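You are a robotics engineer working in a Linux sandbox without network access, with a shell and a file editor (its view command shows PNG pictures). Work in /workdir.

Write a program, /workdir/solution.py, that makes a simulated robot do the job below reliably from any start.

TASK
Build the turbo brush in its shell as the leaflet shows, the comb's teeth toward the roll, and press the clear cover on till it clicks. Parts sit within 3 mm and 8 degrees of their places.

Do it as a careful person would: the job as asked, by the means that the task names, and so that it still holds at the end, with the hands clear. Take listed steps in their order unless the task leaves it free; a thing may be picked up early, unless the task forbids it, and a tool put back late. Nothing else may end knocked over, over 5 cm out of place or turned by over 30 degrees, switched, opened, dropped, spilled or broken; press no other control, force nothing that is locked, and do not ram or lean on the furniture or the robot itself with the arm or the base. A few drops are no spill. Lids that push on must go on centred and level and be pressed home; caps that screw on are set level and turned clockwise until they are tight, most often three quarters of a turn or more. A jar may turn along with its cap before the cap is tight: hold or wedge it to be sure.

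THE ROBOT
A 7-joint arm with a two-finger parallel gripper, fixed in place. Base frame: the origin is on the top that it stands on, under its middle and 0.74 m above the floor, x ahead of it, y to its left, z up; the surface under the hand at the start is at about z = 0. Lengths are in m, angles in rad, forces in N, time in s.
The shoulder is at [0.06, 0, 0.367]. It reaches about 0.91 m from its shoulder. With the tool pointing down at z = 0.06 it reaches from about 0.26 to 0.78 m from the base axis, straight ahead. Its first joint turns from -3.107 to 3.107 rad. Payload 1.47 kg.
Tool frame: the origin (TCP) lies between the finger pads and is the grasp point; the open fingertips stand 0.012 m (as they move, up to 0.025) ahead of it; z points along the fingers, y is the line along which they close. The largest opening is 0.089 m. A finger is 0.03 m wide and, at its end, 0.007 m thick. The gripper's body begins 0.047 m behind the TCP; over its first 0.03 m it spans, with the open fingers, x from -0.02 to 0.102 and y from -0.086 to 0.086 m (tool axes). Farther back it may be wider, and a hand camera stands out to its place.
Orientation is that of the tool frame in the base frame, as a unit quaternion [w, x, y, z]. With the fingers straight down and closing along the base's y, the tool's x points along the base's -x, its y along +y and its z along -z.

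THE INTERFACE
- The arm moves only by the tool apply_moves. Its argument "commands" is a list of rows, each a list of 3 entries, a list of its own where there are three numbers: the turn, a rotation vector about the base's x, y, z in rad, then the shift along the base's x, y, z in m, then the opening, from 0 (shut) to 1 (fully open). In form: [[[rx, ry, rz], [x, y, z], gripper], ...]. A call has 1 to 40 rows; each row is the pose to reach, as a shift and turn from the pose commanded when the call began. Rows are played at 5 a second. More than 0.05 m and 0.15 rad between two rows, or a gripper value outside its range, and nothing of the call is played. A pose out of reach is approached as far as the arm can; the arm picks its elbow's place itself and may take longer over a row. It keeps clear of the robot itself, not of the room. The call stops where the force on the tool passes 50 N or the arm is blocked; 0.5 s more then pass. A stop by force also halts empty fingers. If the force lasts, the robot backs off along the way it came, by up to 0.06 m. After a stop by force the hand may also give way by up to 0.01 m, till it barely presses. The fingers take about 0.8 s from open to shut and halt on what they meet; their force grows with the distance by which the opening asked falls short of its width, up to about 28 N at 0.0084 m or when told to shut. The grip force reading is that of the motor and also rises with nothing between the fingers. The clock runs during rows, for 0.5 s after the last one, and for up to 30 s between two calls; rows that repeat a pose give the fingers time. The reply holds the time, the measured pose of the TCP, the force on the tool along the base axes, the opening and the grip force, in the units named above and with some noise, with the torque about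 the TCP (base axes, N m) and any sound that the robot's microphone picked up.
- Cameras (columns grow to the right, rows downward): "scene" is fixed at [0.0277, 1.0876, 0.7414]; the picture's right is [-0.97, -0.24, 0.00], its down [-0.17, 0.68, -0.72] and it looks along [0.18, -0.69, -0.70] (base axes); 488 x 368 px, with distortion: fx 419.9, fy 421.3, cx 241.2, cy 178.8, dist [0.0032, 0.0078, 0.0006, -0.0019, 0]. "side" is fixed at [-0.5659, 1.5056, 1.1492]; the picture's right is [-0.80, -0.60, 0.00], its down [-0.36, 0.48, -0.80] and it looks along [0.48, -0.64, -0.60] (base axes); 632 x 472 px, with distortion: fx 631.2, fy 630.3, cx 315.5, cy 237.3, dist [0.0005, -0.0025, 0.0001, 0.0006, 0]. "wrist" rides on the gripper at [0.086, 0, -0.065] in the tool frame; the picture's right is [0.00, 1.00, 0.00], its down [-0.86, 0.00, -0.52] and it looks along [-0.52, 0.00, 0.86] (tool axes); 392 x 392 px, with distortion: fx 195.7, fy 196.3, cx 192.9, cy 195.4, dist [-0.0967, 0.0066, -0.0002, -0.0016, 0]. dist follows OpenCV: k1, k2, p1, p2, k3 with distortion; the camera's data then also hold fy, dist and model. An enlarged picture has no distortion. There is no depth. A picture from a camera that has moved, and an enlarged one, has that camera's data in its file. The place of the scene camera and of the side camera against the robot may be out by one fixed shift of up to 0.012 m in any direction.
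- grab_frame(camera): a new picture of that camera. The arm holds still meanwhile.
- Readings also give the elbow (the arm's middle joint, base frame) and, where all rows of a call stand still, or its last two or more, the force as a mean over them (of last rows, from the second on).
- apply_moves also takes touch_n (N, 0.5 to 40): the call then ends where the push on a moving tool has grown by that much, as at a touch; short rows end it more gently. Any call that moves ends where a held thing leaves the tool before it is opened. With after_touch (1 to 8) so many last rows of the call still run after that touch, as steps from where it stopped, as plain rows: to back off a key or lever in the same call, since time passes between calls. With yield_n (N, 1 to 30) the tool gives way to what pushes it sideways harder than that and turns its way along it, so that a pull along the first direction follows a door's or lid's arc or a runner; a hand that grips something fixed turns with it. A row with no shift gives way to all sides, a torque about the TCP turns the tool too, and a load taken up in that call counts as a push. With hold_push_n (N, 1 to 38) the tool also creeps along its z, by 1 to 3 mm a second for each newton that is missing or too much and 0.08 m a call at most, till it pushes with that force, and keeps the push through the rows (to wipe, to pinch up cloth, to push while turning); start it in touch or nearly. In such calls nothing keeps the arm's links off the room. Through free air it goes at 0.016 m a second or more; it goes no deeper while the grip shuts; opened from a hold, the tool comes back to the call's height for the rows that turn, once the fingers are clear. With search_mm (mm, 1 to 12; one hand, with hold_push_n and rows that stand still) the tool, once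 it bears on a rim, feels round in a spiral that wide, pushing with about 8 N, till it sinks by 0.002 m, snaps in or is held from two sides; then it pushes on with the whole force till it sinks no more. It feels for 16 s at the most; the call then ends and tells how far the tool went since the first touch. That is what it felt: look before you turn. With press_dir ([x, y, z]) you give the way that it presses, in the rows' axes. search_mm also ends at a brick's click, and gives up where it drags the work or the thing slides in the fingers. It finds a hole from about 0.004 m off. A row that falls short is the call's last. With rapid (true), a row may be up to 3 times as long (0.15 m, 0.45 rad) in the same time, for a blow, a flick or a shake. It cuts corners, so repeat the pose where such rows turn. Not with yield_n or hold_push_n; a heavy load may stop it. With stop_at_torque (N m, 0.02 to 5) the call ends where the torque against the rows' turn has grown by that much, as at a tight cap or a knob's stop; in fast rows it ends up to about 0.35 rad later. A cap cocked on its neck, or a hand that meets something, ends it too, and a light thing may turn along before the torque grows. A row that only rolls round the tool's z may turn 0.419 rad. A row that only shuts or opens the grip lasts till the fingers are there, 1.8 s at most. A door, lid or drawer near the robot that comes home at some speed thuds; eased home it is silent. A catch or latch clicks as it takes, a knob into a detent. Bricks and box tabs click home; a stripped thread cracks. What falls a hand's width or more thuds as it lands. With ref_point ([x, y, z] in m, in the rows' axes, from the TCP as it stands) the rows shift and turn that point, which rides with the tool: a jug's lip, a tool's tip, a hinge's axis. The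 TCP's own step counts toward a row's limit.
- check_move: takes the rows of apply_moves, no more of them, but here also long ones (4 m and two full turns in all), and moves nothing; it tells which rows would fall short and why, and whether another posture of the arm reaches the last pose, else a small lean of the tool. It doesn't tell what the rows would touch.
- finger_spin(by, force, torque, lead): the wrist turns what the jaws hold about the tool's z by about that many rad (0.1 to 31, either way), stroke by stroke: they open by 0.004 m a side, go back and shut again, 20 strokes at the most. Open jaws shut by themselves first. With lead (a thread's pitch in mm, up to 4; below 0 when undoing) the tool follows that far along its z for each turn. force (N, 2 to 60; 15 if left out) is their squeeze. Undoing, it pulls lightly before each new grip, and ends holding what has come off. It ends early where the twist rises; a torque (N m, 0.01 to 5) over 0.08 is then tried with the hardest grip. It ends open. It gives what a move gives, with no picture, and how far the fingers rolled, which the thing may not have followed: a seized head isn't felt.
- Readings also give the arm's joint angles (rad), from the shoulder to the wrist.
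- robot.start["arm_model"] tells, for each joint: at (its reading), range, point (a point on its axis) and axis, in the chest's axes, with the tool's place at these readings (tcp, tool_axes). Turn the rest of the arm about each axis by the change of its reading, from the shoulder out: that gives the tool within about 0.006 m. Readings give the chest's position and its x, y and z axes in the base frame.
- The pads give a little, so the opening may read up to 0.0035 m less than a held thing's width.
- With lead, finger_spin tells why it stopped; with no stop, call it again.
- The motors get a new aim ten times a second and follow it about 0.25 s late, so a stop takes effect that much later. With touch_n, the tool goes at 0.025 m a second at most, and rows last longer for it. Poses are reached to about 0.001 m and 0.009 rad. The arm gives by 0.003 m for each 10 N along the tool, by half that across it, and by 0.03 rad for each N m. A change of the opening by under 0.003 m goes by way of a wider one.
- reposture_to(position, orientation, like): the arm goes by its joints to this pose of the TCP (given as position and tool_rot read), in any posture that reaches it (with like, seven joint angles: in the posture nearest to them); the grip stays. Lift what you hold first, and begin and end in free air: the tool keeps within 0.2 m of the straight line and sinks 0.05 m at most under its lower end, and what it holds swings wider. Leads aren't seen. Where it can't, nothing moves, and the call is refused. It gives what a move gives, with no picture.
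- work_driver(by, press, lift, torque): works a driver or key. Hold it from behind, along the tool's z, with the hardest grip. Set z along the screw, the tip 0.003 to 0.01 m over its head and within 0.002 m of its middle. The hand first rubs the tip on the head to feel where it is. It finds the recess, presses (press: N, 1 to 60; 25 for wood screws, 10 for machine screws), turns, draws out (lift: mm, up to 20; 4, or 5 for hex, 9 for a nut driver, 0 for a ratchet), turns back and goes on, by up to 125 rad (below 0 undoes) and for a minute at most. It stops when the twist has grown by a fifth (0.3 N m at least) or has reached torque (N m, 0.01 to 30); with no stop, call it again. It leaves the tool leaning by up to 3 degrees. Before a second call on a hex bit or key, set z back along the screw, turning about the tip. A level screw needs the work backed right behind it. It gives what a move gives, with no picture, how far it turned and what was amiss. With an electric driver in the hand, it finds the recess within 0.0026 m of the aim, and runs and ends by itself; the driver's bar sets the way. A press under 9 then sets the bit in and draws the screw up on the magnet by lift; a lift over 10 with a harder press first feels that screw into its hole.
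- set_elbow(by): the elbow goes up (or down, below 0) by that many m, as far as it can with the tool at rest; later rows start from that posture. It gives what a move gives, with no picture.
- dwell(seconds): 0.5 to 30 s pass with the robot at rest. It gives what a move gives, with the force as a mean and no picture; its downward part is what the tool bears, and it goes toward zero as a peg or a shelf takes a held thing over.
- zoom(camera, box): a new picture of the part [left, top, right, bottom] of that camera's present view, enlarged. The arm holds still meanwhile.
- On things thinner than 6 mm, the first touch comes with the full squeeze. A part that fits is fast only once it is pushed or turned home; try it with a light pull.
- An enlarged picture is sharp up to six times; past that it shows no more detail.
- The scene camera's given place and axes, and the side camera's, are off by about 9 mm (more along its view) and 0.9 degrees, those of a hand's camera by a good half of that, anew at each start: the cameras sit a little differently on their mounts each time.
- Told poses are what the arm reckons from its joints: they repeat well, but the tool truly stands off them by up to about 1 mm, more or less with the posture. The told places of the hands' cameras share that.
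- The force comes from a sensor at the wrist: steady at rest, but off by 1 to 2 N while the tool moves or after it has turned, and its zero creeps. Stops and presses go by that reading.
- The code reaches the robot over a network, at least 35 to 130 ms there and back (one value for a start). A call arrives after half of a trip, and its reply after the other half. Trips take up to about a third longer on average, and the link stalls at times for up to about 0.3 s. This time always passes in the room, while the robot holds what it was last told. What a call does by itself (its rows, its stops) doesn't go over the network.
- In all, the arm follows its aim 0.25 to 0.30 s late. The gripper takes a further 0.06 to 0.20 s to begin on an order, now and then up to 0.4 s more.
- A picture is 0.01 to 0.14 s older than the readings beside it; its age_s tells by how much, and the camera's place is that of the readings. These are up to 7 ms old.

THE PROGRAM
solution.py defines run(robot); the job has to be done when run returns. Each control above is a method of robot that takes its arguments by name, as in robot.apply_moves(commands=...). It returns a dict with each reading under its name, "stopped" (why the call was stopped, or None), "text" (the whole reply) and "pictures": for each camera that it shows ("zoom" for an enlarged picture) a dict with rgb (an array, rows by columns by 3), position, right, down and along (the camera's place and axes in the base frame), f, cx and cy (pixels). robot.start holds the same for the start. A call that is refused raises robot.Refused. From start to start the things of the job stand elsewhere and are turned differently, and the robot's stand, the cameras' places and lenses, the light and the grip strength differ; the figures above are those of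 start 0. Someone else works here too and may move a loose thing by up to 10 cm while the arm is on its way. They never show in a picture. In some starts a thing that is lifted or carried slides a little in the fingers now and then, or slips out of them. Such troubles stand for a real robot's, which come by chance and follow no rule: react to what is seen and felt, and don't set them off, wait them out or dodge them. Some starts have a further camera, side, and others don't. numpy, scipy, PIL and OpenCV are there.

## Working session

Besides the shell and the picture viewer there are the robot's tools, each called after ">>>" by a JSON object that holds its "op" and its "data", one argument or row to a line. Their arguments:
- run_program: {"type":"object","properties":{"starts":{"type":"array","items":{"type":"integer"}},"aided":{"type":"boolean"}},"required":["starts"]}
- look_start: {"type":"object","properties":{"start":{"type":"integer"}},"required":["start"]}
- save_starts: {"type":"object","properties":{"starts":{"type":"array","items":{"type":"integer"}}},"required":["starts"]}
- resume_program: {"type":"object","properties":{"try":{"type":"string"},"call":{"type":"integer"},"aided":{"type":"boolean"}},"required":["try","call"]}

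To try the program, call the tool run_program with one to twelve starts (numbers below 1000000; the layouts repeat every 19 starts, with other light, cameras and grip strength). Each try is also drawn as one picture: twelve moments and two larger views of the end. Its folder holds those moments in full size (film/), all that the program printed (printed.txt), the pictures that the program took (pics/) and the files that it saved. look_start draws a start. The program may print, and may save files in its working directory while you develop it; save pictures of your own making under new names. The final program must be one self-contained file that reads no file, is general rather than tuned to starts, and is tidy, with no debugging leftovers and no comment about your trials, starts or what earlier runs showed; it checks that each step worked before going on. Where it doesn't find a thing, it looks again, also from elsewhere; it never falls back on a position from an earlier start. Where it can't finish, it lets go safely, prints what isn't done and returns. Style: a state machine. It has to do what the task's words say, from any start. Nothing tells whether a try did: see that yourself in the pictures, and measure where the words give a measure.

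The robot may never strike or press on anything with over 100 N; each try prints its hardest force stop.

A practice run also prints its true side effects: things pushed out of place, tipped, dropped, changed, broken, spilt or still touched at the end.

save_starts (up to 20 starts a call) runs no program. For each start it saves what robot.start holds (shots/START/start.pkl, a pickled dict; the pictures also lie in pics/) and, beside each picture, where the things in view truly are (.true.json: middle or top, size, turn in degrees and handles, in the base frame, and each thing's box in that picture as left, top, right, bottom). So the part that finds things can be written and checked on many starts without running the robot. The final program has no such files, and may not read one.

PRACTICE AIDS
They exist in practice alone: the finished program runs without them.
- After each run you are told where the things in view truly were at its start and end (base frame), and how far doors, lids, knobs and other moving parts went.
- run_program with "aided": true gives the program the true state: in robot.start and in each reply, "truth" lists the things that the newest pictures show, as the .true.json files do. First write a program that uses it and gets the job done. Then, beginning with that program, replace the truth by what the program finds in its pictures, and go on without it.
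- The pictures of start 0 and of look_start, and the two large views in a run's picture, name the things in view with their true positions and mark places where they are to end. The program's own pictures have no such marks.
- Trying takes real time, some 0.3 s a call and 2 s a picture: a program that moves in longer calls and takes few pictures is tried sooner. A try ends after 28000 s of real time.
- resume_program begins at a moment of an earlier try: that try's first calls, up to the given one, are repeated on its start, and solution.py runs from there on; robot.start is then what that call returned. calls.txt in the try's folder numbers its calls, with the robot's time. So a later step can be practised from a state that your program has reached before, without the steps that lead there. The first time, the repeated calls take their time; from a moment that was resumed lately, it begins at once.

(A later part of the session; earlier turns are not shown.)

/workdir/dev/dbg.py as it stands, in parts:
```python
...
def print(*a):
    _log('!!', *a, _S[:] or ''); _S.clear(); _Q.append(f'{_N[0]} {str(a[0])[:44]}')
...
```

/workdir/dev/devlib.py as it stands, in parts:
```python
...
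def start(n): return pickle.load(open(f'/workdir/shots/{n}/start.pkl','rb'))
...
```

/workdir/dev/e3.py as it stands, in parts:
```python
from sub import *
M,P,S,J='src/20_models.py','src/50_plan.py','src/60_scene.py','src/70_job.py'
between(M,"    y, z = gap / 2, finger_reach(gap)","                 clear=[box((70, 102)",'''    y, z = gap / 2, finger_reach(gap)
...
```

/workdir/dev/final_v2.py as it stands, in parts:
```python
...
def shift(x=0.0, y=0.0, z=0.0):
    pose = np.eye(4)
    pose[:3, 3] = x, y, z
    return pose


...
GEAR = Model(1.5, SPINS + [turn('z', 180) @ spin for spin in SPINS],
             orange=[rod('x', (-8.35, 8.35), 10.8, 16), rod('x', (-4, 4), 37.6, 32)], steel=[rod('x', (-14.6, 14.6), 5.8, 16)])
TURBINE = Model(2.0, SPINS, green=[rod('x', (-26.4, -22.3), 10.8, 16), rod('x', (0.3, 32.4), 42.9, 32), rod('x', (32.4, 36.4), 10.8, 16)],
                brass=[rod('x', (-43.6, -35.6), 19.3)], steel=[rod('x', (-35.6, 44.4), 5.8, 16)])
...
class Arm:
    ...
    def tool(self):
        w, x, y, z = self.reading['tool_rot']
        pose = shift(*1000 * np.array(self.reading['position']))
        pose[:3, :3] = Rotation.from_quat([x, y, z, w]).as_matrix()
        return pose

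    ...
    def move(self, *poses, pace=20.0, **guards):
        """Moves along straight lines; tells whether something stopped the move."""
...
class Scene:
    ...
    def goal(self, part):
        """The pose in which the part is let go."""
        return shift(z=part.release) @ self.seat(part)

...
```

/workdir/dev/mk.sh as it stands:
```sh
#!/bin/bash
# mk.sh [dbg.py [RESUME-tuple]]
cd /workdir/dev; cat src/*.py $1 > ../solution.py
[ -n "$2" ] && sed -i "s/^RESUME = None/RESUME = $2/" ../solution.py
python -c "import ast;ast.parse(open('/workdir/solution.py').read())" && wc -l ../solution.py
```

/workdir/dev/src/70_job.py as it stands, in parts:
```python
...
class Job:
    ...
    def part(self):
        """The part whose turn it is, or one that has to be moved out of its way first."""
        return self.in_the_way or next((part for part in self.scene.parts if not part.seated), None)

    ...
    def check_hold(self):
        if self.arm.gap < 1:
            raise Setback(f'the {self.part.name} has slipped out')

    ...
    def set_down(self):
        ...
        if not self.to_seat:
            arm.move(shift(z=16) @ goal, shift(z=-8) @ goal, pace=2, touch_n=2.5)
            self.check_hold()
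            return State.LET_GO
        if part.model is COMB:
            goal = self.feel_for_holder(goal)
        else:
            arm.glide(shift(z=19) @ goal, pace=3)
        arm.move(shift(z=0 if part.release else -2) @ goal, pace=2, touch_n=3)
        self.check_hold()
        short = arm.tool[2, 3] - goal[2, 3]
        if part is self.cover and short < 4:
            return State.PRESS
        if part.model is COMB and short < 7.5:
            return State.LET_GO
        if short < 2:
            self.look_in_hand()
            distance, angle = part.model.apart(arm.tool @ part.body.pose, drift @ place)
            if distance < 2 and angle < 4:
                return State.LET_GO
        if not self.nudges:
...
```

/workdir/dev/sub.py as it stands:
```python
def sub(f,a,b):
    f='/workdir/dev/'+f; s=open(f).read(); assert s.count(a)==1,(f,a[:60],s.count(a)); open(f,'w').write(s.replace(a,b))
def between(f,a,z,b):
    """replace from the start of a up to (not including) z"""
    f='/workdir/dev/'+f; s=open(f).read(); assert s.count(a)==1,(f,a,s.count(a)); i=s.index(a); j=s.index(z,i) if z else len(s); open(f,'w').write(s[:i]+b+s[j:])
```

>>> {"op": "run_program", "data": {
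  "starts": [240,241,242,243,244,245,246,247,248,249,250,251],
  "aided": false
}}

```text
start 240: the program ran to its end; ended at 885 s after 541 calls; force stops 0; side effects: none; picture: runs/048_start240/film.png
truly, at the start (base frame, m): red comb middle [0.229, -0.46, 0.024], turned -93.0 degrees; bearing block middle [0.13, -0.137, 0.013], turned 6.0 degrees; bearing block middle [0.286, -0.417, 0.013], turned 95.0 degrees; small brush roll middle [0.212, 0.047, 0.034], turned -98.0 degrees; green turbine middle [0.292, 0.038, 0.034], turned -98.0 degrees; orange gear middle [0.386, 0.069, 0.034], turned -98.0 degrees; hose neck middle [0.472, 0.07, 0.023], turned -128.0 degrees; clear turbo brush cover middle [0.378, -0.426, 0.029], turned -91.0 degrees; axle board middle [0.306, 0.034, 0.019], turned -98.0 degrees; turbo brush leaflet middle [0.568, -0.243, 0.133], turned -91.0 degrees
truly, at the end (base frame, m): red comb middle [0.191, -0.206, 0.028], turned -90.0 degrees; bearing block middle [0.212, -0.137, 0.026], turned 90.0 degrees; bearing block middle [0.212, -0.273, 0.026], turned -90.0 degrees; small brush roll middle [0.212, -0.206, 0.028], turned -90.0 degrees; green turbine middle [0.269, -0.189, 0.036], turned -90.0 degrees; orange gear middle [0.242, -0.149, 0.036], turned 90.0 degrees; hose neck middle [0.332, -0.205, 0.035], turned -90.0 degrees; clear turbo brush cover middle [0.245, -0.205, 0.05], turned -90.0 degrees; turbo brush shell middle [0.259, -0.205, 0.026], turned -90.0 degrees; axle board middle [0.306, 0.034, 0.019], turned -98.0 degrees; comb board middle [0.199, -0.458, 0.011], turned -93.0 degrees; turbo brush leaflet middle [0.568, -0.243, 0.133], turned -91.0 degrees
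The brush is built and its cover is on.

start 241: the program ran to its end; ended at 733 s after 464 calls; force stops 0; side effects: none; picture: runs/048_start241/film.png
truly, at the start (base frame, m): red comb middle [0.693, 0.166, 0.024], turned -8.0 degrees; bearing block middle [0.526, 0.087, 0.013], turned -74.0 degrees; bearing block middle [0.67, 0.232, 0.013], turned 73.0 degrees; small brush roll middle [0.268, 0.231, 0.034], turned 6.0 degrees; green turbine middle [0.258, 0.311, 0.034], turned 6.0 degrees; orange gear middle [0.205, 0.396, 0.034], turned 6.0 degrees; hose neck middle [0.416, 0.39, 0.019], turned -45.0 degrees; clear turbo brush cover middle [0.738, 0.362, 0.029], turned 7.0 degrees; turbo brush shell middle [0.505, 0.258, 0.026], turned 0.0 degrees; axle board middle [0.258, 0.325, 0.019], turned 6.0 degrees; comb board middle [0.689, 0.136, 0.011], turned -8.0 degrees
truly, at the end (base frame, m): red comb middle [0.505, 0.191, 0.028], turned 0.0 degrees; bearing block middle [0.437, 0.212, 0.026], turned 0.0 degrees; bearing block middle [0.573, 0.212, 0.026], turned 180.0 degrees; small brush roll middle [0.505, 0.212, 0.028], turned 0.0 degrees; green turbine middle [0.489, 0.27, 0.036], turned 0.0 degrees; orange gear middle [0.449, 0.242, 0.036], turned 0.0 degrees; hose neck middle [0.505, 0.331, 0.035], turned 0.0 degrees; clear turbo brush cover middle [0.505, 0.244, 0.05], turned 0.0 degrees; turbo brush shell middle [0.505, 0.258, 0.026], turned 0.0 degrees; comb board middle [0.689, 0.136, 0.011], turned -8.0 degrees; axle board middle [0.258, 0.325, 0.019], turned 6.0 degrees; turbo brush leaflet middle [0.505, 0.585, 0.133], turned 0.0 degrees
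PICK: the hand fell short (out of reach)
The brush is built and its cover is on.

start 242: the program ran to its end; ended at 635 s after 417 calls; force stops 0; side effects: none; picture: runs/048_start242/film.png
truly, at the start (base frame, m): red comb middle [0.257, -0.092, 0.024], turned -147.0 degrees; bearing block middle [0.229, 0.158, 0.013], turned -25.0 degrees; bearing block middle [0.314, 0.123, 0.013], turned -83.0 degrees; small brush roll middle [0.521, 0.364, 0.034], turned -146.0 degrees; green turbine middle [0.566, 0.299, 0.034], turned -146.0 degrees; orange gear middle [0.652, 0.248, 0.034], turned -146.0 degrees; hose neck middle [0.818, 0.143, 0.019], turned -143.0 degrees; clear turbo brush cover middle [0.364, -0.156, 0.029], turned -136.0 degrees; turbo brush leaflet middle [0.651, -0.162, 0.133], turned -137.0 degrees; turbo brush shell middle [0.462, 0.097, 0.026], turned -135.0 degrees; comb board middle [0.241, -0.067, 0.011], turned -147.0 degrees; white cone deck middle [0.228, -0.313, 0.01], turned -135.0 degrees
truly, at the end (base frame, m): red comb middle [0.415, 0.145, 0.028], turned -135.0 degrees; bearing block middle [0.477, 0.178, 0.026], turned 45.0 degrees; bearing block middle [0.381, 0.082, 0.026], turned -135.0 degrees; small brush roll middle [0.429, 0.13, 0.028], turned -135.0 degrees; green turbine middle [0.482, 0.1, 0.036], turned -135.0 degrees; orange gear middle [0.49, 0.148, 0.036], turned 45.0 degrees; hose neck middle [0.513, 0.046, 0.035], turned -135.0 degrees; clear turbo brush cover middle [0.452, 0.107, 0.05], turned -135.0 degrees; turbo brush shell middle [0.462, 0.097, 0.026], turned -135.0 degrees; axle board middle [0.573, 0.285, 0.019], turned -146.0 degrees; comb board middle [0.241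, -0.067, 0.011], turned -147.0 degrees; turbo brush leaflet middle [0.651, -0.162, 0.133], turned -137.0 degrees
The brush is built and its cover is on.

start 243: the program ran to its end; ended at 703 s after 460 calls; force stops 0; side effects: none; picture: runs/048_start243/film.png
truly, at the start (base frame, m): red comb middle [0.136, -0.431, 0.024], turned -106.0 degrees; bearing block middle [0.428, -0.238, 0.013], turned -140.0 degrees; bearing block middle [0.097, -0.297, 0.013], turned -29.0 degrees; small brush roll middle [0.2, 0.003, 0.034], turned -88.0 degrees; green turbine middle [0.28, 0.007, 0.034], turned -88.0 degrees; orange gear middle [0.369, 0.053, 0.034], turned -88.0 degrees; hose neck middle [0.429, 0.146, 0.019], turned -70.0 degrees; clear turbo brush cover middle [0.298, -0.458, 0.029], turned -111.0 degrees; comb board middle [0.107, -0.423, 0.011], turned -106.0 degrees; turbo brush shell middle [0.258, -0.205, 0.026], turned -90.0 degrees
truly, at the end (base frame, m): red comb middle [0.191, -0.205, 0.028], turned -90.0 degrees; bearing block middle [0.212, -0.273, 0.026], turned -90.0 degrees; bearing block middle [0.212, -0.137, 0.026], turned 90.0 degrees; small brush roll middle [0.212, -0.205, 0.028], turned -90.0 degrees; green turbine middle [0.27, -0.188, 0.036], turned -90.0 degrees; orange gear middle [0.242, -0.148, 0.036], turned -90.0 degrees; hose neck middle [0.331, -0.204, 0.035], turned -90.0 degrees; clear turbo brush cover middle [0.244, -0.205, 0.05], turned -90.0 degrees; turbo brush shell middle [0.258, -0.205, 0.026], turned -90.0 degrees; axle board middle [0.295, 0.006, 0.019], turned -88.0 degrees; comb board middle [0.107, -0.423, 0.011], turned -106.0 degrees; turbo brush leaflet middle [0.569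, -0.144, 0.133], turned -92.0 degrees
The brush is built and its cover is on.

start 244: the program ran to its end; ended at 782 s after 491 calls; force stops 0; side effects: none; picture: runs/048_start244/film.png
truly, at the start (base frame, m): red comb middle [0.383, 0.023, 0.024], turned -134.0 degrees; bearing block middle [0.386, 0.124, 0.022], turned -98.0 degrees; bearing block middle [0.626, 0.251, 0.013], turned -86.0 degrees; small brush roll middle [0.629, 0.437, 0.034], turned -136.0 degrees; green turbine middle [0.686, 0.381, 0.034], turned -136.0 degrees; orange gear middle [0.78, 0.346, 0.034], turned -136.0 degrees; hose neck middle [0.643, 0.043, 0.019], turned 126.0 degrees; clear turbo brush cover middle [0.472, -0.074, 0.029], turned -138.0 degrees; turbo brush leaflet middle [0.756, -0.056, 0.133], turned -134.0 degrees; white cone deck middle [0.298, -0.242, 0.01], turned -135.0 degrees; comb board middle [0.362, 0.044, 0.011], turned -134.0 degrees; turbo brush shell middle [0.532, 0.167, 0.026], turned -135.0 degrees; orange dust skirt middle [0.157, -0.185, 0.014], turned -135.0 degrees; mesh shroud middle [0.189, -0.344, 0.025], turned -135.0 degrees
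truly, at the end (base frame, m): red comb middle [0.486, 0.215, 0.028], turned -136.0 degrees; bearing block middle [0.452, 0.153, 0.026], turned 45.0 degrees; bearing block middle [0.548, 0.248, 0.026], turned -135.0 degrees; small brush roll middle [0.5, 0.201, 0.028], turned -135.0 degrees; green turbine middle [0.552, 0.171, 0.036], turned -135.0 degrees; orange gear middle [0.562, 0.218, 0.036], turned -135.0 degrees; hose neck middle [0.584, 0.115, 0.035], turned -135.0 degrees; clear turbo brush cover middle [0.523, 0.177, 0.05], turned -135.0 degrees; turbo brush shell middle [0.533, 0.167, 0.026], turned -135.0 degrees; comb board middle [0.362, 0.044, 0.011], turned -134.0 degrees; axle board middle [0.696, 0.368, 0.019], turned -136.0 degrees; turbo brush leaflet middle [0.756, -0.056, 0.133], turned -134.0 degrees
LOOK: the brush roll is not where it was
The brush is built and its cover is on.

start 245: the program ran to its end; ended at 1117 s after 710 calls; force stops 0; side effects: none; picture: runs/048_start245/film.png
truly, at the start (base frame, m): red comb middle [0.155, -0.364, 0.024], turned -121.0 degrees; bearing block middle [0.313, -0.227, 0.013], turned -67.0 degrees; bearing block middle [0.251, -0.244, 0.013], turned -27.0 degrees; small brush roll middle [0.208, 0.106, 0.034], turned -89.0 degrees; green turbine middle [0.288, 0.109, 0.034], turned -89.0 degrees; orange gear middle [0.378, 0.153, 0.034], turned -89.0 degrees; hose neck middle [0.436, 0.259, 0.019], turned -3.0 degrees; clear turbo brush cover middle [0.324, -0.372, 0.029], turned -105.0 degrees; turbo brush leaflet middle [0.583, -0.167, 0.133], turned -89.0 degrees; axle board middle [0.303, 0.107, 0.019], turned -89.0 degrees; turbo brush shell middle [0.258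, -0.105, 0.026], turned -90.0 degrees
truly, at the end (base frame, m): red comb middle [0.19, -0.104, 0.028], turned -90.0 degrees; bearing block middle [0.212, -0.173, 0.026], turned -90.0 degrees; bearing block middle [0.211, -0.037, 0.026], turned 90.0 degrees; small brush roll middle [0.211, -0.105, 0.028], turned -90.0 degrees; green turbine middle [0.269, -0.088, 0.036], turned -90.0 degrees; orange gear middle [0.242, -0.049, 0.036], turned -89.0 degrees; hose neck middle [0.331, -0.104, 0.035], turned -90.0 degrees; clear turbo brush cover middle [0.244, -0.105, 0.05], turned -90.0 degrees; turbo brush shell middle [0.258, -0.104, 0.026], turned -90.0 degrees; axle board middle [0.303, 0.107, 0.019], turned -89.0 degrees; comb board middle [0.129, -0.349, 0.011], turned -121.0 degrees; turbo brush leaflet middle [0.583, -0.167, 0.133], turned -89.0 degrees
SET_DOWN: the gear does not go in
SET_DOWN: the gear does not go in
The brush is built and its cover is on.

start 246: the program ran to its end; ended at 859 s after 523 calls; force stops 0; side effects: none; picture: runs/048_start246/film.png
truly, at the start (base frame, m): red comb middle [0.766, 0.041, 0.024], turned -24.0 degrees; bearing block middle [0.676, 0.071, 0.008], turned -114.0 degrees; bearing block middle [0.641, 0.071, 0.013], turned 31.0 degrees; small brush roll middle [0.284, 0.078, 0.034], turned 7.0 degrees; green turbine middle [0.273, 0.157, 0.034], turned 7.0 degrees; orange gear middle [0.219, 0.242, 0.034], turned 7.0 degrees; hose neck middle [0.166, 0.337, 0.019], turned 104.0 degrees; clear turbo brush cover middle [0.764, 0.213, 0.029], turned -95.0 degrees; turbo brush shell middle [0.505, 0.108, 0.026], turned 0.0 degrees; comb board middle [0.754, 0.014, 0.011],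 turned -24.0 degrees; axle board middle [0.273, 0.172, 0.019], turned 7.0 degrees
truly, at the end (base frame, m): red comb middle [0.506, 0.04, 0.028], turned 0.0 degrees; bearing block middle [0.573, 0.061, 0.026], turned 180.0 degrees; bearing block middle [0.437, 0.061, 0.026], turned 0.0 degrees; small brush roll middle [0.505, 0.061, 0.028], turned 0.0 degrees; green turbine middle [0.489, 0.118, 0.036], turned 0.0 degrees; orange gear middle [0.449, 0.092, 0.036], turned 0.0 degrees; hose neck middle [0.505, 0.18, 0.035], turned 180.0 degrees; clear turbo brush cover middle [0.505, 0.094, 0.05], turned 0.0 degrees; turbo brush shell middle [0.505, 0.108, 0.026], turned 0.0 degrees; axle board middle [0.273, 0.172, 0.019], turned 7.0 degrees; turbo brush leaflet middle [0.499, 0.43, 0.133], turned -1.0 degrees; comb board middle [0.754, 0.014, 0.011], turned -24.0 degrees
The brush is built and its cover is on.

start 247: the program ran to its end; ended at 835 s after 507 calls; force stops 0; side effects: none; picture: runs/048_start247/film.png
truly, at the start (base frame, m): red comb middle [0.257, 0.266, 0.024], turned -82.0 degrees; bearing block middle [0.12, 0.349, 0.013], turned 123.0 degrees; bearing block middle [0.273, 0.167, 0.004], turned 48.0 degrees; small brush roll middle [0.155, 0.693, 0.034], turned -87.0 degrees; green turbine middle [0.235, 0.698, 0.034], turned -87.0 degrees; orange gear middle [0.323, 0.746, 0.034], turned -87.0 degrees; hose neck middle [0.102, 0.511, 0.019], turned -112.0 degrees; clear turbo brush cover middle [0.397, 0.288, 0.029], turned -84.0 degrees; white cone deck middle [0.382, 0.04, 0.01], turned -90.0 degrees; comb board middle [0.227, 0.262, 0.011], turned -82.0 degrees; orange dust skirt middle [0.242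, -0.02, 0.014], turned -90.0 degrees; mesh shroud middle [0.377, -0.11, 0.025], turned -90.0 degrees; grey dust tube middle [0.212, -0.14, 0.034], turned -90.0 degrees
truly, at the end (base frame, m): red comb middle [0.191, 0.496, 0.028], turned -90.0 degrees; bearing block middle [0.212, 0.428, 0.026], turned -90.0 degrees; bearing block middle [0.212, 0.563, 0.026], turned -90.0 degrees; small brush roll middle [0.212, 0.495, 0.028], turned -90.0 degrees; green turbine middle [0.27, 0.512, 0.036], turned -90.0 degrees; orange gear middle [0.242, 0.551, 0.036], turned 90.0 degrees; hose neck middle [0.331, 0.495, 0.035], turned -90.0 degrees; clear turbo brush cover middle [0.244, 0.495, 0.05], turned -90.0 degrees; turbo brush shell middle [0.258, 0.495, 0.026], turned -90.0 degrees; axle board middle [0.249, 0.697, 0.019], turned -87.0 degrees; comb board middle [0.227, 0.263, 0.011], turned -82.0 degrees; turbo brush leaflet middle [0.586, 0.495, 0.133], turned -90.0 degrees
The brush is built and its cover is on.

start 248: the program ran to its end; ended at 714 s after 449 calls; force stops 0; side effects: none; picture: runs/048_start248/film.png
truly, at the start (base frame, m): red comb middle [0.358, -0.052, 0.024], turned -142.0 degrees; bearing block middle [0.297, -0.09, 0.022], turned -148.0 degrees; bearing block middle [0.505, 0.026, 0.004], turned 10.0 degrees; small brush roll middle [0.67, 0.322, 0.034], turned -133.0 degrees; green turbine middle [0.729, 0.269, 0.034], turned -133.0 degrees; orange gear middle [0.825, 0.239, 0.034], turned -133.0 degrees; hose neck middle [0.585, 0.423, 0.019], turned 46.0 degrees; clear turbo brush cover middle [0.465, -0.201, 0.029], turned 131.0 degrees; turbo brush shell middle [0.532, 0.167, 0.026], turned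 -135.0 degrees; comb board middle [0.34, -0.028, 0.011], turned -142.0 degrees
truly, at the end (base frame, m): red comb middle [0.485, 0.216, 0.028], turned -135.0 degrees; bearing block middle [0.548, 0.249, 0.026], turned -135.0 degrees; bearing block middle [0.452, 0.153, 0.026], turned -135.0 degrees; small brush roll middle [0.5, 0.2, 0.028], turned -135.0 degrees; green turbine middle [0.553, 0.172, 0.036], turned -135.0 degrees; orange gear middle [0.561, 0.219, 0.036], turned -135.0 degrees; hose neck middle [0.584, 0.116, 0.035], turned -135.0 degrees; clear turbo brush cover middle [0.523, 0.178, 0.05], turned -135.0 degrees; turbo brush shell middle [0.533, 0.168, 0.026], turned -135.0 degrees; axle board middle [0.739, 0.258, 0.019], turned -133.0 degrees; comb board middle [0.34, -0.028, 0.011], turned -142.0 degrees; turbo brush leaflet middle [0.764, -0.064, 0.133], turned -135.0 degrees
The brush is built and its cover is on.

start 249: the program ran to its end; ended at 653 s after 411 calls; force stops 0; side effects: none; picture: runs/048_start249/film.png
truly, at the start (base frame, m): red comb middle [0.65, -0.401, 0.024], turned -43.0 degrees; bearing block middle [0.645, -0.469, 0.022], turned 160.0 degrees; bearing block middle [0.744, -0.133, 0.013], turned -107.0 degrees; small brush roll middle [0.28, -0.112, 0.034], turned -46.0 degrees; green turbine middle [0.337, -0.056, 0.034], turned -46.0 degrees; orange gear middle [0.372, 0.038, 0.034], turned -46.0 degrees; hose neck middle [0.496, 0.184, 0.019], turned -35.0 degrees; clear turbo brush cover middle [0.795, -0.274, 0.029], turned -41.0 degrees; axle board middle [0.348, -0.047, 0.019], turned -46.0 degrees; turbo brush shell middle [0.54, -0.175, 0.026], turned -45.0 degrees
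truly, at the end (base frame, m): red comb middle [0.493, -0.223, 0.028], turned -45.0 degrees; bearing block middle [0.459, -0.16, 0.026], turned -45.0 degrees; bearing block middle [0.556, -0.255, 0.026], turned -45.0 degrees; small brush roll middle [0.507, -0.207, 0.028], turned -45.0 degrees; green turbine middle [0.536, -0.155, 0.036], turned -45.0 degrees; orange gear middle [0.489, -0.147, 0.036], turned 135.0 degrees; hose neck middle [0.591, -0.123, 0.035], turned -45.0 degrees; clear turbo brush cover middle [0.53, -0.185, 0.05], turned -45.0 degrees; turbo brush shell middle [0.54, -0.175, 0.026], turned -45.0 degrees; axle board middle [0.348, -0.047, 0.019], turned -46.0 degrees; comb board middle [0.629, -0.423, 0.011], turned -43.0 degrees; turbo brush leaflet middle [0.755, 0.058, 0.133], turned -44.0 degrees
The brush is built and its cover is on.

start 250: the program ran to its end; ended at 678 s after 438 calls; force stops 0; side effects: none; picture: runs/048_start250/film.png
truly, at the start (base frame, m): red comb middle [0.737, 0.133, 0.024], turned 9.0 degrees; bearing block middle [0.742, 0.196, 0.013], turned -153.0 degrees; bearing block middle [0.542, 0.33, 0.013], turned -119.0 degrees; small brush roll middle [0.294, 0.195, 0.034], turned -2.0 degrees; green turbine middle [0.296, 0.275, 0.034], turned -2.0 degrees; orange gear middle [0.256, 0.366, 0.034], turned -2.0 degrees; hose neck middle [0.379, 0.311, 0.028], turned -179.0 degrees; clear turbo brush cover middle [0.819, 0.329, 0.029], turned -2.0 degrees; turbo brush shell middle [0.555, 0.208, 0.026], turned 0.0 degrees; axle board middle [0.298, 0.289, 0.019], turned -2.0 degrees; comb board middle [0.741, 0.104, 0.011], turned 9.0 degrees; turbo brush leaflet middle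 [0.555, 0.535, 0.133], turned 0.0 degrees
truly, at the end (base frame, m): red comb middle [0.556, 0.14, 0.028], turned 0.0 degrees; bearing block middle [0.623, 0.162, 0.026], turned -180.0 degrees; bearing block middle [0.487, 0.161, 0.026], turned -180.0 degrees; small brush roll middle [0.555, 0.161, 0.028], turned 0.0 degrees; green turbine middle [0.539, 0.219, 0.036], turned 0.0 degrees; orange gear middle [0.499, 0.192, 0.036], turned -179.0 degrees; hose neck middle [0.554, 0.28, 0.035], turned 0.0 degrees; clear turbo brush cover middle [0.555, 0.194, 0.05], turned 1.0 degrees; turbo brush shell middle [0.555, 0.208, 0.026], turned 0.0 degrees; comb board middle [0.741, 0.104, 0.011], turned 9.0 degrees; axle board middle [0.298, 0.289, 0.019], turned -2.0 degrees; turbo brush leaflet middle [0.555, 0.535, 0.133], turned 0.0 degrees
The brush is built and its cover is on.

start 251: the program ran to its end; ended at 900 s after 605 calls; force stops 0; side effects: none; picture: runs/048_start251/film.png
truly, at the start (base frame, m): red comb middle [0.303, -0.26, 0.024], turned -180.0 degrees; bearing block middle [0.169, -0.127, 0.013], turned 135.0 degrees; bearing block middle [0.287, -0.115, 0.013], turned 105.0 degrees; small brush roll middle [0.703, -0.115, 0.034], turned -177.0 degrees; green turbine middle [0.709, -0.195, 0.034], turned -177.0 degrees; orange gear middle [0.757, -0.282, 0.034], turned -177.0 degrees; hose neck middle [0.567, -0.435, 0.019], turned -108.0 degrees; clear turbo brush cover middle [0.234, -0.385, 0.029], turned 177.0 degrees; turbo brush shell middle [0.495, -0.258, 0.026], turned 180.0 degrees; axle board middle [0.708, -0.209, 0.019], turned -177.0 degrees; comb board middle [0.303, -0.23, 0.011], turned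 -180.0 degrees
truly, at the end (base frame, m): red comb middle [0.496, -0.192, 0.028], turned 180.0 degrees; bearing block middle [0.428, -0.212, 0.026], turned 180.0 degrees; bearing block middle [0.563, -0.212, 0.026], turned 0.0 degrees; small brush roll middle [0.495, -0.212, 0.028], turned -180.0 degrees; green turbine middle [0.512, -0.27, 0.036], turned 180.0 degrees; orange gear middle [0.552, -0.243, 0.036], turned 180.0 degrees; hose neck middle [0.495, -0.331, 0.035], turned 180.0 degrees; clear turbo brush cover middle [0.495, -0.244, 0.05], turned -180.0 degrees; turbo brush shell middle [0.495, -0.258, 0.026], turned 180.0 degrees; comb board middle [0.303, -0.23, 0.011], turned -180.0 degrees; axle board middle [0.708, -0.209, 0.019], turned -177.0 degrees; turbo brush leaflet middle [0.495, -0.586, 0.133], turned 180.0 degrees
PICK: the comb is no longer where it was
PICK: the comb has slipped out
SET_DOWN: the cover has slipped out
The brush is built and its cover is on.
```

```bash
cd /workdir; cmp solution.py dev/final_v2.py && echo same; ls runs/048_start245; cat > dev/chk048.py <<'EOT'
import numpy as np
# true end poses as reported (mm, deg): comb, block, block, roll, turbine, gear, neck, cover, shell
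E={240:[(191,-206,28,-90),(212,-137,26,90),(212,-273,26,-90),(212,-206,28,-90),(269,-189,36,-90),(242,-149,36,90),(332,-205,35,-90),(245,-205,50,-90),(259,-205,26,-90)],
241:[(505,191,28,0),(437,212,26,0),(573,212,26,180),(505,212,28,0),(489,270,36,0),(449,242,36,0),(505,331,35,0),(505,244,50,0),(505,258,26,0)],
242:[(415,145,28,-135),(477,178,26,45),(381,82,26,-135),(429,130,28,-135),(482,100,36,-135),(490,148,36,45),(513,46,35,-135),(452,107,50,-135),(462,97,26,-135)],
243:[(191,-205,28,-90),(212,-273,26,-90),(212,-137,26,90),(212,-205,28,-90),(270,-188,36,-90),(242,-148,36,-90),(331,-204,35,-90),(244,-205,50,-90),(258,-205,26,-90)],
244:[(486,215,28,-136),(452,153,26,45),(548,248,26,-135),(500,201,28,-135),(552,171,36,-135),(562,218,36,-135),(584,115,35,-135),(523,177,50,-135),(533,167,26,-135)],
245:[(190,-104,28,-90),(212,-173,26,-90),(211,-37,26,90),(211,-105,28,-90),(269,-88,36,-90),(242,-49,36,-89),(331,-104,35,-90),(244,-105,50,-90),(258,-104,26,-90)],
246:[(506,40,28,0),(573,61,26,180),(437,61,26,0),(505,61,28,0),(489,118,36,0),(449,92,36,0),(505,180,35,180),(505,94,50,0),(505,108,26,0)],
247:[(191,496,28,-90),(212,428,26,-90),(212,563,26,-90),(212,495,28,-90),(270,512,36,-90),(242,551,36,90),(331,495,35,-90),(244,495,50,-90),(258,495,26,-90)],
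248:[(485,216,28,-135),(548,249,26,-135),(452,153,26,-135),(500,200,28,-135),(553,172,36,-135),(561,219,36,-135),(584,116,35,-135),(523,178,50,-135),(533,168,26,-135)],
249:[(493,-223,28,-45),(459,-160,26,-45),(556,-255,26,-45),(507,-207,28,-45),(536,-155,36,-45),(489,-147,36,135),(591,-123,35,-45),(530,-185,50,-45),(540,-175,26,-45)],
250:[(556,140,28,0),(623,162,26,-180),(487,161,26,-180),(555,161,28,0),(539,219,36,0),(499,192,36,-179),(554,280,35,0),(555,194,50,1),(555,208,26,0)],
251:[(496,-192,28,180),(428,-212,26,180),(563,-212,26,0),(495,-212,28,-180),(512,-270,36,180),(552,-243,36,180),(495,-331,35,180),(495,-244,50,-180),(495,-258,26,180)]}
seat=[(0,-67,28),(67.3,-46,25.5),(67.3,-46,25.5),(0,-46,28),(-16.35,11,35.7),(-56.25,-16,35.7),(0,72.6,35.5),(0,-14,50)]
for n,e in E.items():
    e=np.array(e,float); s=e[-1]; a=np.radians(s[3]); R=np.array([[np.cos(a),np.sin(a)],[-np.sin(a),np.cos(a)]])
    p=np.c_[(e[:-1,:2]-s[:2])@R.T,e[:-1,2]]; opp=p[1,0]*p[2,0]<0; p[1:3,0]=abs(p[1:3,0])
    per=np.array([360,180,180,360,360,180,180,360]); d=abs((e[:-1,3]-s[3]+per/2)%per-per/2)
    print(n,'worst mm %.1f'%np.linalg.norm(p-seat,axis=1).max(),'worst deg %.0f'%d.max(),opp)
EOT
python dev/chk048.py; awk '{print $1,$2,$4}' runs/048_start245/calls.txt | awk 'NR>330 && NR<560' | awk '{printf "%s:%s ",$1,substr($3,1,2)} END{print ""}'
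```

```text
same
calls.txt
film
film.png
pics
printed.txt
solution.py
240 worst mm 1.4 worst deg 0 True
241 worst mm 1.1 worst deg 0 True
242 worst mm 1.1 worst deg 0 True
243 worst mm 1.2 worst deg 0 True
244 worst mm 1.5 worst deg 1 True
245 worst mm 1.8 worst deg 1 True
246 worst mm 1.4 worst deg 0 True
247 worst mm 1.2 worst deg 0 True
248 worst mm 1.0 worst deg 0 True
249 worst mm 1.1 worst deg 0 True
250 worst mm 1.4 worst deg 1 True
251 worst mm 1.4 worst deg 0 True
331:ap 332:ap 333:dw 334:zo 335:ap 336:ap 337:ap 338:dw 339:zo 340:ap 341:ap 342:ap 343:dw 344:zo 345:ap 346:ap 347:ap 348:dw 349:zo 350:ap 351:ap 352:ap 353:dw 354:zo 355:ap 356:ap 357:ap 358:dw 359:zo 360:ap 361:ap 362:ap 363:dw 364:zo 365:ap 366:ap 367:ap 368:dw 369:zo 370:ap 371:ap 372:ap 373:dw 374:zo 375:ap 376:ap 377:ap 378:dw 379:zo 380:ap 381:ap 382:dw 383:ap 384:dw 385:zo 386:re 387:ap 388:dw 389:zo 390:ap 391:ap 392:ap 393:ap 394:re 395:dw 396:zo 397:re 398:re 399:dw 400:zo 401:re 402:re 403:re 404:re 405:dw 406:zo 407:re 408:re 409:dw 410:zo 411:re 412:dw 413:zo 414:re 415:dw 416:zo 417:re 418:dw 419:zo 420:ch 421:ch 422:ch 423:ch 424:ch 425:ch 426:ap 427:re 428:ap 429:dw 430:zo 431:ap 432:ap 433:ap 434:ap 435:dw 436:zo 437:re 438:ap 439:dw 440:zo 441:ap 442:ap 443:dw 444:zo 445:ap 446:ap 447:ap 448:re 449:dw 450:zo 451:re 452:re 453:dw 454:zo 455:re 456:re 457:re 458:re 459:dw 460:zo 461:re 462:re 463:dw 464:zo 465:re 466:dw 467:zo 468:re 469:dw 470:zo 471:re 472:re 473:dw 474:zo 475:re 476:re 477:dw 478:zo 479:ch 480:ch 481:ch 482:ch 483:ch 484:ch 485:ap 486:re 487:re 488:ap 489:dw 490:zo 491:ap 492:ap 493:ap 494:ap 495:dw 496:zo 497:re 498:ap 499:dw 500:zo 501:ap 502:ap 503:dw 504:zo 505:ap 506:ap 507:ap 508:re 509:dw 510:zo 511:re 512:re 513:dw 514:zo 515:re 516:dw 517:zo 518:re 519:dw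 520:zo 521:ch 522:ch 523:ch 524:ch 525:ch 526:ch 527:ap 528:re 529:ap 530:dw 531:zo 532:ap 533:ap 534:ap 535:ap 536:dw 537:zo 538:re 539:ap 540:dw 541:zo 542:ap 543:ap 544:dw 545:zo 546:ap 547:ap 548:ap 549:re 550:re 551:re 552:dw 553:zo 554:re 555:dw 556:zo 557:re 558:dw 559:zo 
```

View /workdir/runs/048_start251/film.png

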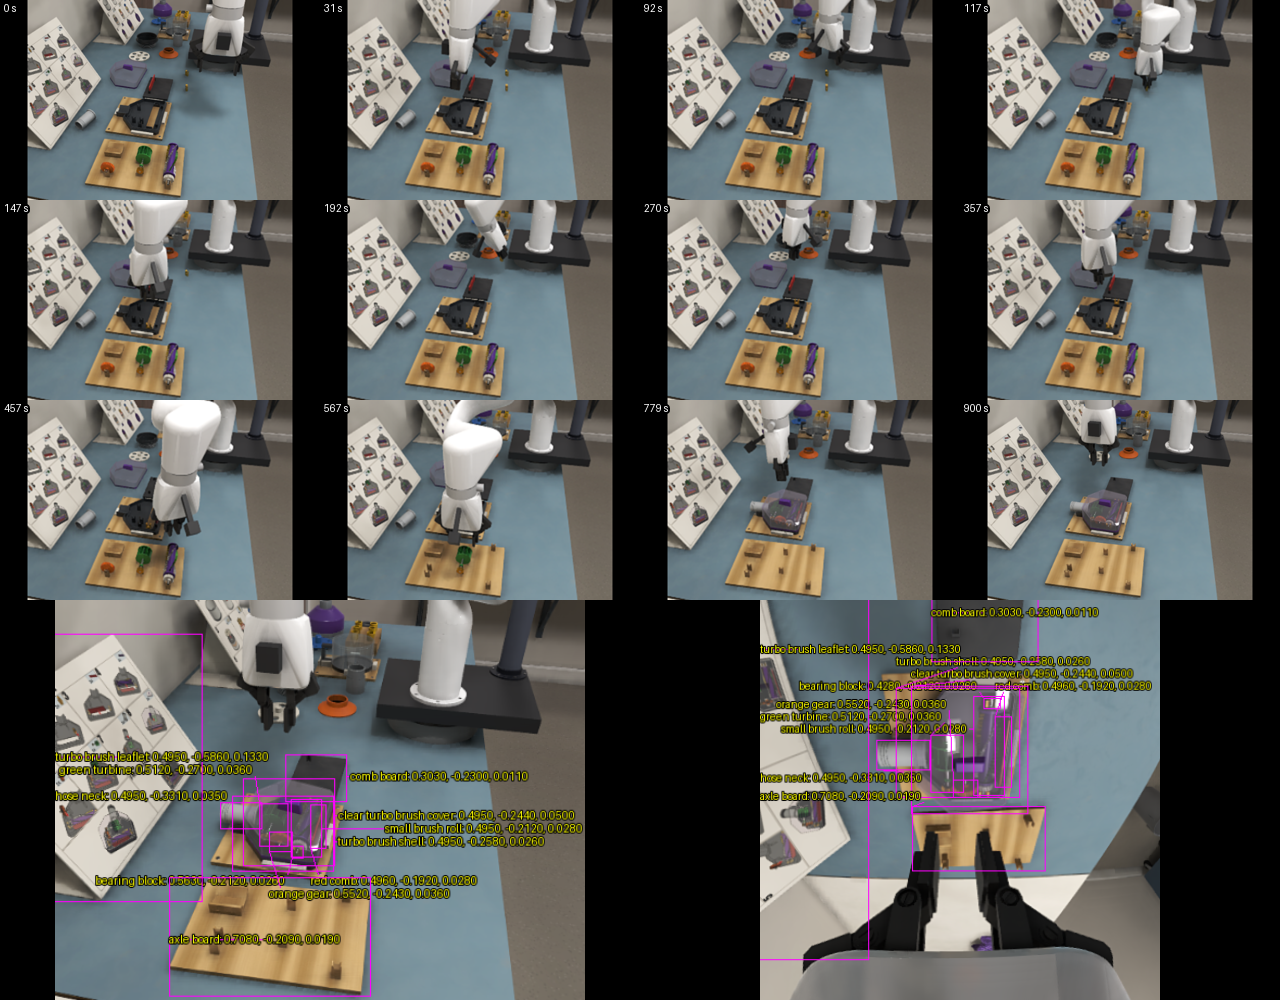

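```bash
cd /workdir/runs/048_start245; awk '{print $1,$2,$4}' calls.txt | awk 'NR>225 && NR<332' | awk '{printf "%s:%s ",$1,substr($3,1,2)} END{print ""}'; python - <<'EOT'
import cv2,glob,numpy as np
calls=[int(l.split()[0]) for l in open('calls.txt') if 'zoom' in l]
files=sorted(glob.glob('pics/*zoom.png'),key=lambda f:int(f.split('/')[-1].split('_')[0]))
m=dict(zip(calls[-len(files):],files)); cs=[c for c in m if 235<c<420]; print(cs)
pick=[c for c in cs if c<275][-6:]+[334,379,385,389,396,400]
print(pick)
ims=[cv2.putText(cv2.resize(cv2.imread(m[c]),(320,320)),str(c),(5,20),0,0.7,(255,255,255),2) for c in pick]
cv2.imwrite('/workdir/dev/m245.png',np.vstack([np.hstack(ims[i:i+4]) for i in (0,4,8)]))
EOT
```

```text
226:dw 227:zo 228:ap 229:ap 230:dw 231:zo 232:ap 233:ap 234:ap 235:re 236:dw 237:zo 238:re 239:re 240:dw 241:zo 242:re 243:re 244:dw 245:zo 246:re 247:dw 248:zo 249:ch 250:ch 251:ch 252:ch 253:ch 254:ch 255:ap 256:re 257:ap 258:dw 259:zo 260:ap 261:ap 262:ap 263:ap 264:dw 265:zo 266:re 267:ap 268:dw 269:zo 270:ap 271:ap 272:ap 273:dw 274:zo 275:ap 276:ap 277:ap 278:dw 279:zo 280:ap 281:ap 282:ap 283:dw 284:zo 285:ap 286:ap 287:ap 288:dw 289:zo 290:ap 291:ap 292:ap 293:dw 294:zo 295:ap 296:ap 297:ap 298:dw 299:zo 300:ap 301:ap 302:ap 303:dw 304:zo 305:ap 306:ap 307:ap 308:dw 309:zo 310:ap 311:ap 312:ap 313:dw 314:zo 315:ap 316:ap 317:ap 318:dw 319:zo 320:ap 321:ap 322:dw 323:ap 324:dw 325:zo 326:re 327:ap 328:dw 329:zo 330:ap 331:ap 
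[237, 241, 245, 248, 259, 265, 269, 274, 279, 284, 289, 294, 299, 304, 309, 314, 319, 325, 329, 334, 339, 344, 349, 354, 359, 364, 369, 374, 379, 385, 389, 396, 400, 406, 410, 413, 416, 419]
[245, 248, 259, 265, 269, 274, 334, 379, 385, 389, 396, 400]
```

View /workdir/dev/m245.png

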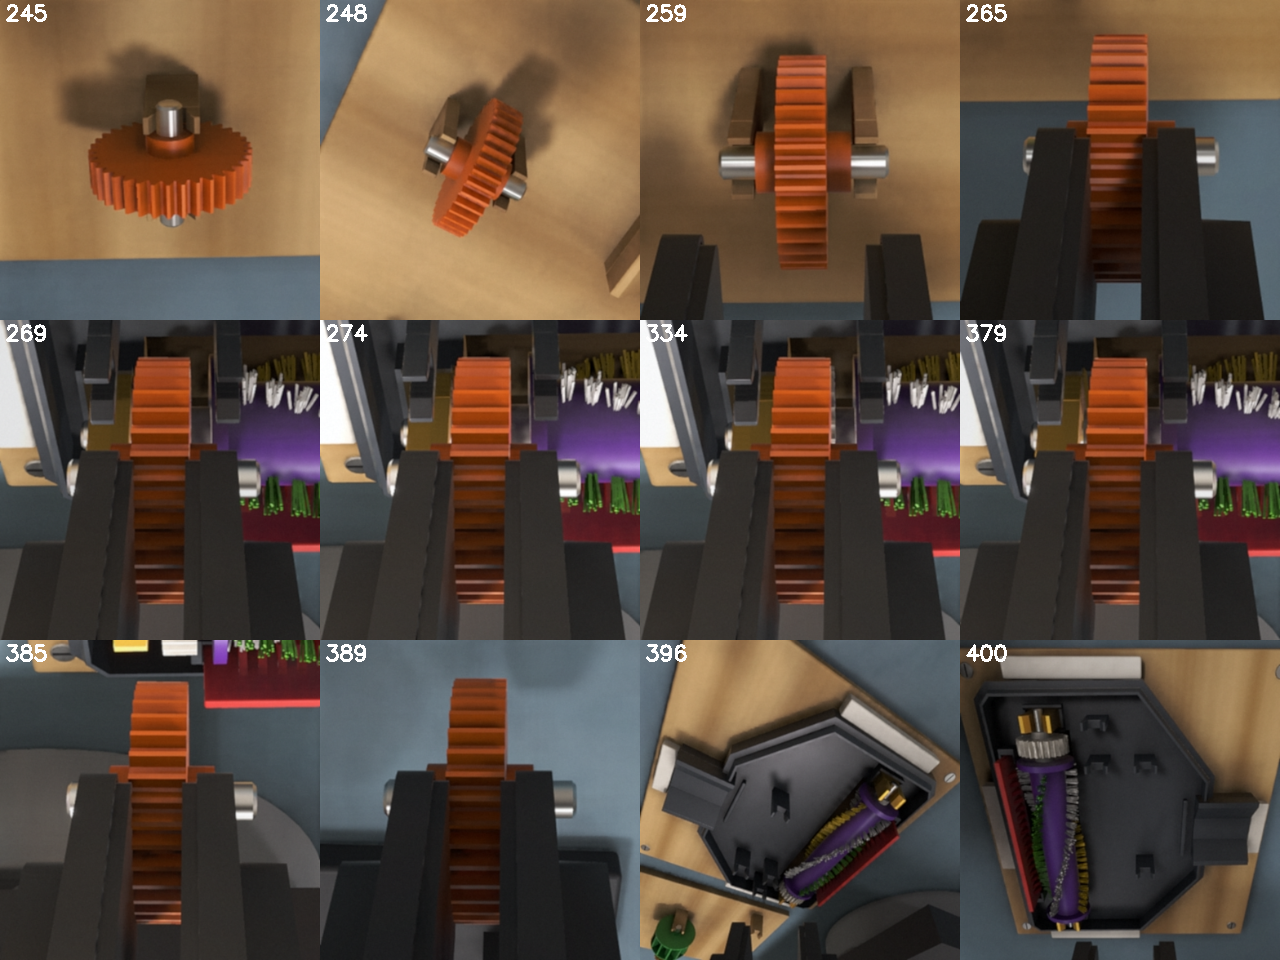

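```bash
cd /workdir; sed -n '266,273p' runs/048_start245/calls.txt | cut -c1-300; cat > solution.py <<'EOT'
def run(robot):
    print(robot.start['text'][:900])
    r = robot.apply_moves(commands=[[[0,0,0],[0,0,-0.001*k],0.0] for k in range(1,9)], touch_n=4)
    print(r['text'][:700])
EOT
```

```text
266 456.4 s reposture_to
267 459.0 s apply_moves
268 460.1 s dwell
269 460.2 s zoom
270 461.6 s apply_moves
271 464.1 s apply_moves
272 465.9 s apply_moves
273 467.1 s dwell
```

>>> {"op": "resume_program", "data": {
  "try": "048_start245",
  "call": 271
}}

```text
start 245: the program ran to its end; ended at 466 s after 1 calls; force stops 0; side effects: tb idler is still touched; picture: runs/049_start245/film.png
truly, at the start (base frame, m): red comb middle [0.155, -0.364, 0.024], turned -121.0 degrees; bearing block middle [0.313, -0.227, 0.013], turned -67.0 degrees; bearing block middle [0.251, -0.244, 0.013], turned -27.0 degrees; small brush roll middle [0.208, 0.106, 0.034], turned -89.0 degrees; green turbine middle [0.288, 0.109, 0.034], turned -89.0 degrees; orange gear middle [0.378, 0.153, 0.034], turned -89.0 degrees; hose neck middle [0.436, 0.259, 0.019], turned -3.0 degrees; clear turbo brush cover middle [0.324, -0.372, 0.029], turned -105.0 degrees; turbo brush leaflet middle [0.583, -0.167, 0.133], turned -89.0 degrees; axle board middle [0.303, 0.107, 0.019], turned -89.0 degrees; turbo brush shell middle [0.258, -0.105, 0.026], turned -90.0 degrees
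truly, at the end (base frame, m): red comb middle [0.19, -0.105, 0.028], turned -90.0 degrees; bearing block middle [0.212, -0.173, 0.026], turned -89.0 degrees; bearing block middle [0.211, -0.038, 0.026], turned 90.0 degrees; small brush roll middle [0.211, -0.105, 0.028], turned -90.0 degrees; green turbine middle [0.288, 0.109, 0.034], turned -89.0 degrees; orange gear middle [0.241, -0.049, 0.036], turned 90.0 degrees; hose neck middle [0.436, 0.259, 0.019], turned -3.0 degrees; clear turbo brush cover middle [0.324, -0.372, 0.029], turned -105.0 degrees; turbo brush shell middle [0.258, -0.105, 0.026], turned -90.0 degrees; axle board middle [0.303, 0.107, 0.019], turned -89.0 degrees; comb board middle [0.129, -0.349, 0.011], turned -121.0 degrees; turbo brush leaflet middle [0.583, -0.167, 0.133], turned -89.0 degrees
time: 464.1
position: [0.253, -0.0487, 0.0731]
tool_rot: [0.003, 0.985, -0.002, -0.172]
force: [2.2, -0.4, -0.1]
wrist_torque: [-0.01, -0.01, 0.03]
finger_gap: 0.0081
grasp_force: 28.0
joint angles: [-0.18, 0.075, -0.024, 2.894, -0.147, 0.515, -0.059]
elbow: [0.1329, -0.015, 0.655]
joints allow a turn about the tool's z of: [3.142, -2.967]
chest position: [0.0001, -0.0001, 0.3671]
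chest axes: [[1.0, 0.0, 0.0], [0.0, 1.0, 0.0], [0.0, 0.0, 1.0]]
stopped in row 9: the force on the tool changed by as much as was asked; the commanded pose now lies on the row's line, as far along as the tool got
time: 465.8
position: [0.2529, -0.0493, 0.0701]
tool_rot: [0.002, 0.985, 0.0, -0.171]
force: [1.1, -0.1, 0.4]
wrist_torque: [-0.01, -0.05, 0.02]
finger_gap: 0.0081
grasp_force: 27.8
joint angles: [-0.18, 0.091, -0.028, 2.892, -0.152, 0.499, -0.061]
elbow: [0.137, -0.016, 0.654]
joints allow a turn about the tool's z of: [3.142, -2.967]
chest position: [0.0001, -0.0001, 0.3671]
chest axes: [[1.0, 0.0, 0.0], [0.0, 1.0, 0.0], [0.0, 0.0, 1.0]]
stopped in row 5: the force on the tool changed by as much as was asked; the commanded pose now lies on the row's line, as far along as the tool got
```

```bash
cd /workdir; cp dev/final_v2.py solution.py; tail -3 solution.py
```

```text
def run(robot):
    Job(robot).run()
```

```bash
cd /workdir/dev; cp -r src src_bak10; python - <<'EOT'
from sub import sub
sub('src/70_job.py', """        arm.move(shift(z=0 if part.release else -2) @ goal, pace=2, touch_n=3)
        self.check_hold()
""", """        arm.move(shift(z=0 if part.release else -2) @ goal, pace=2, touch_n=3)
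        if part.model in (GEAR, TURBINE) and 1.5 < arm.tool[2, 3] - goal[2, 3] < 5:
            arm.move(shift(z=-2) @ goal, pace=1, touch_n=4)  # with its axle in the forks, a toothed part may need a light push
        self.check_hold()
""")
EOT
./mk.sh; cp ../solution.py final_v3.py; diff final_v2.py final_v3.py; awk 'length>140{print FILENAME": "FNR": "length}' ../solution.py
```

```text
1883 ../solution.py
1754a1755,1756
>         if part.model in (GEAR, TURBINE) and 1.5 < arm.tool[2, 3] - goal[2, 3] < 5:
>             arm.move(shift(z=-2) @ goal, pace=1, touch_n=4)  # with its axle in the forks, a toothed part may need a light push
```

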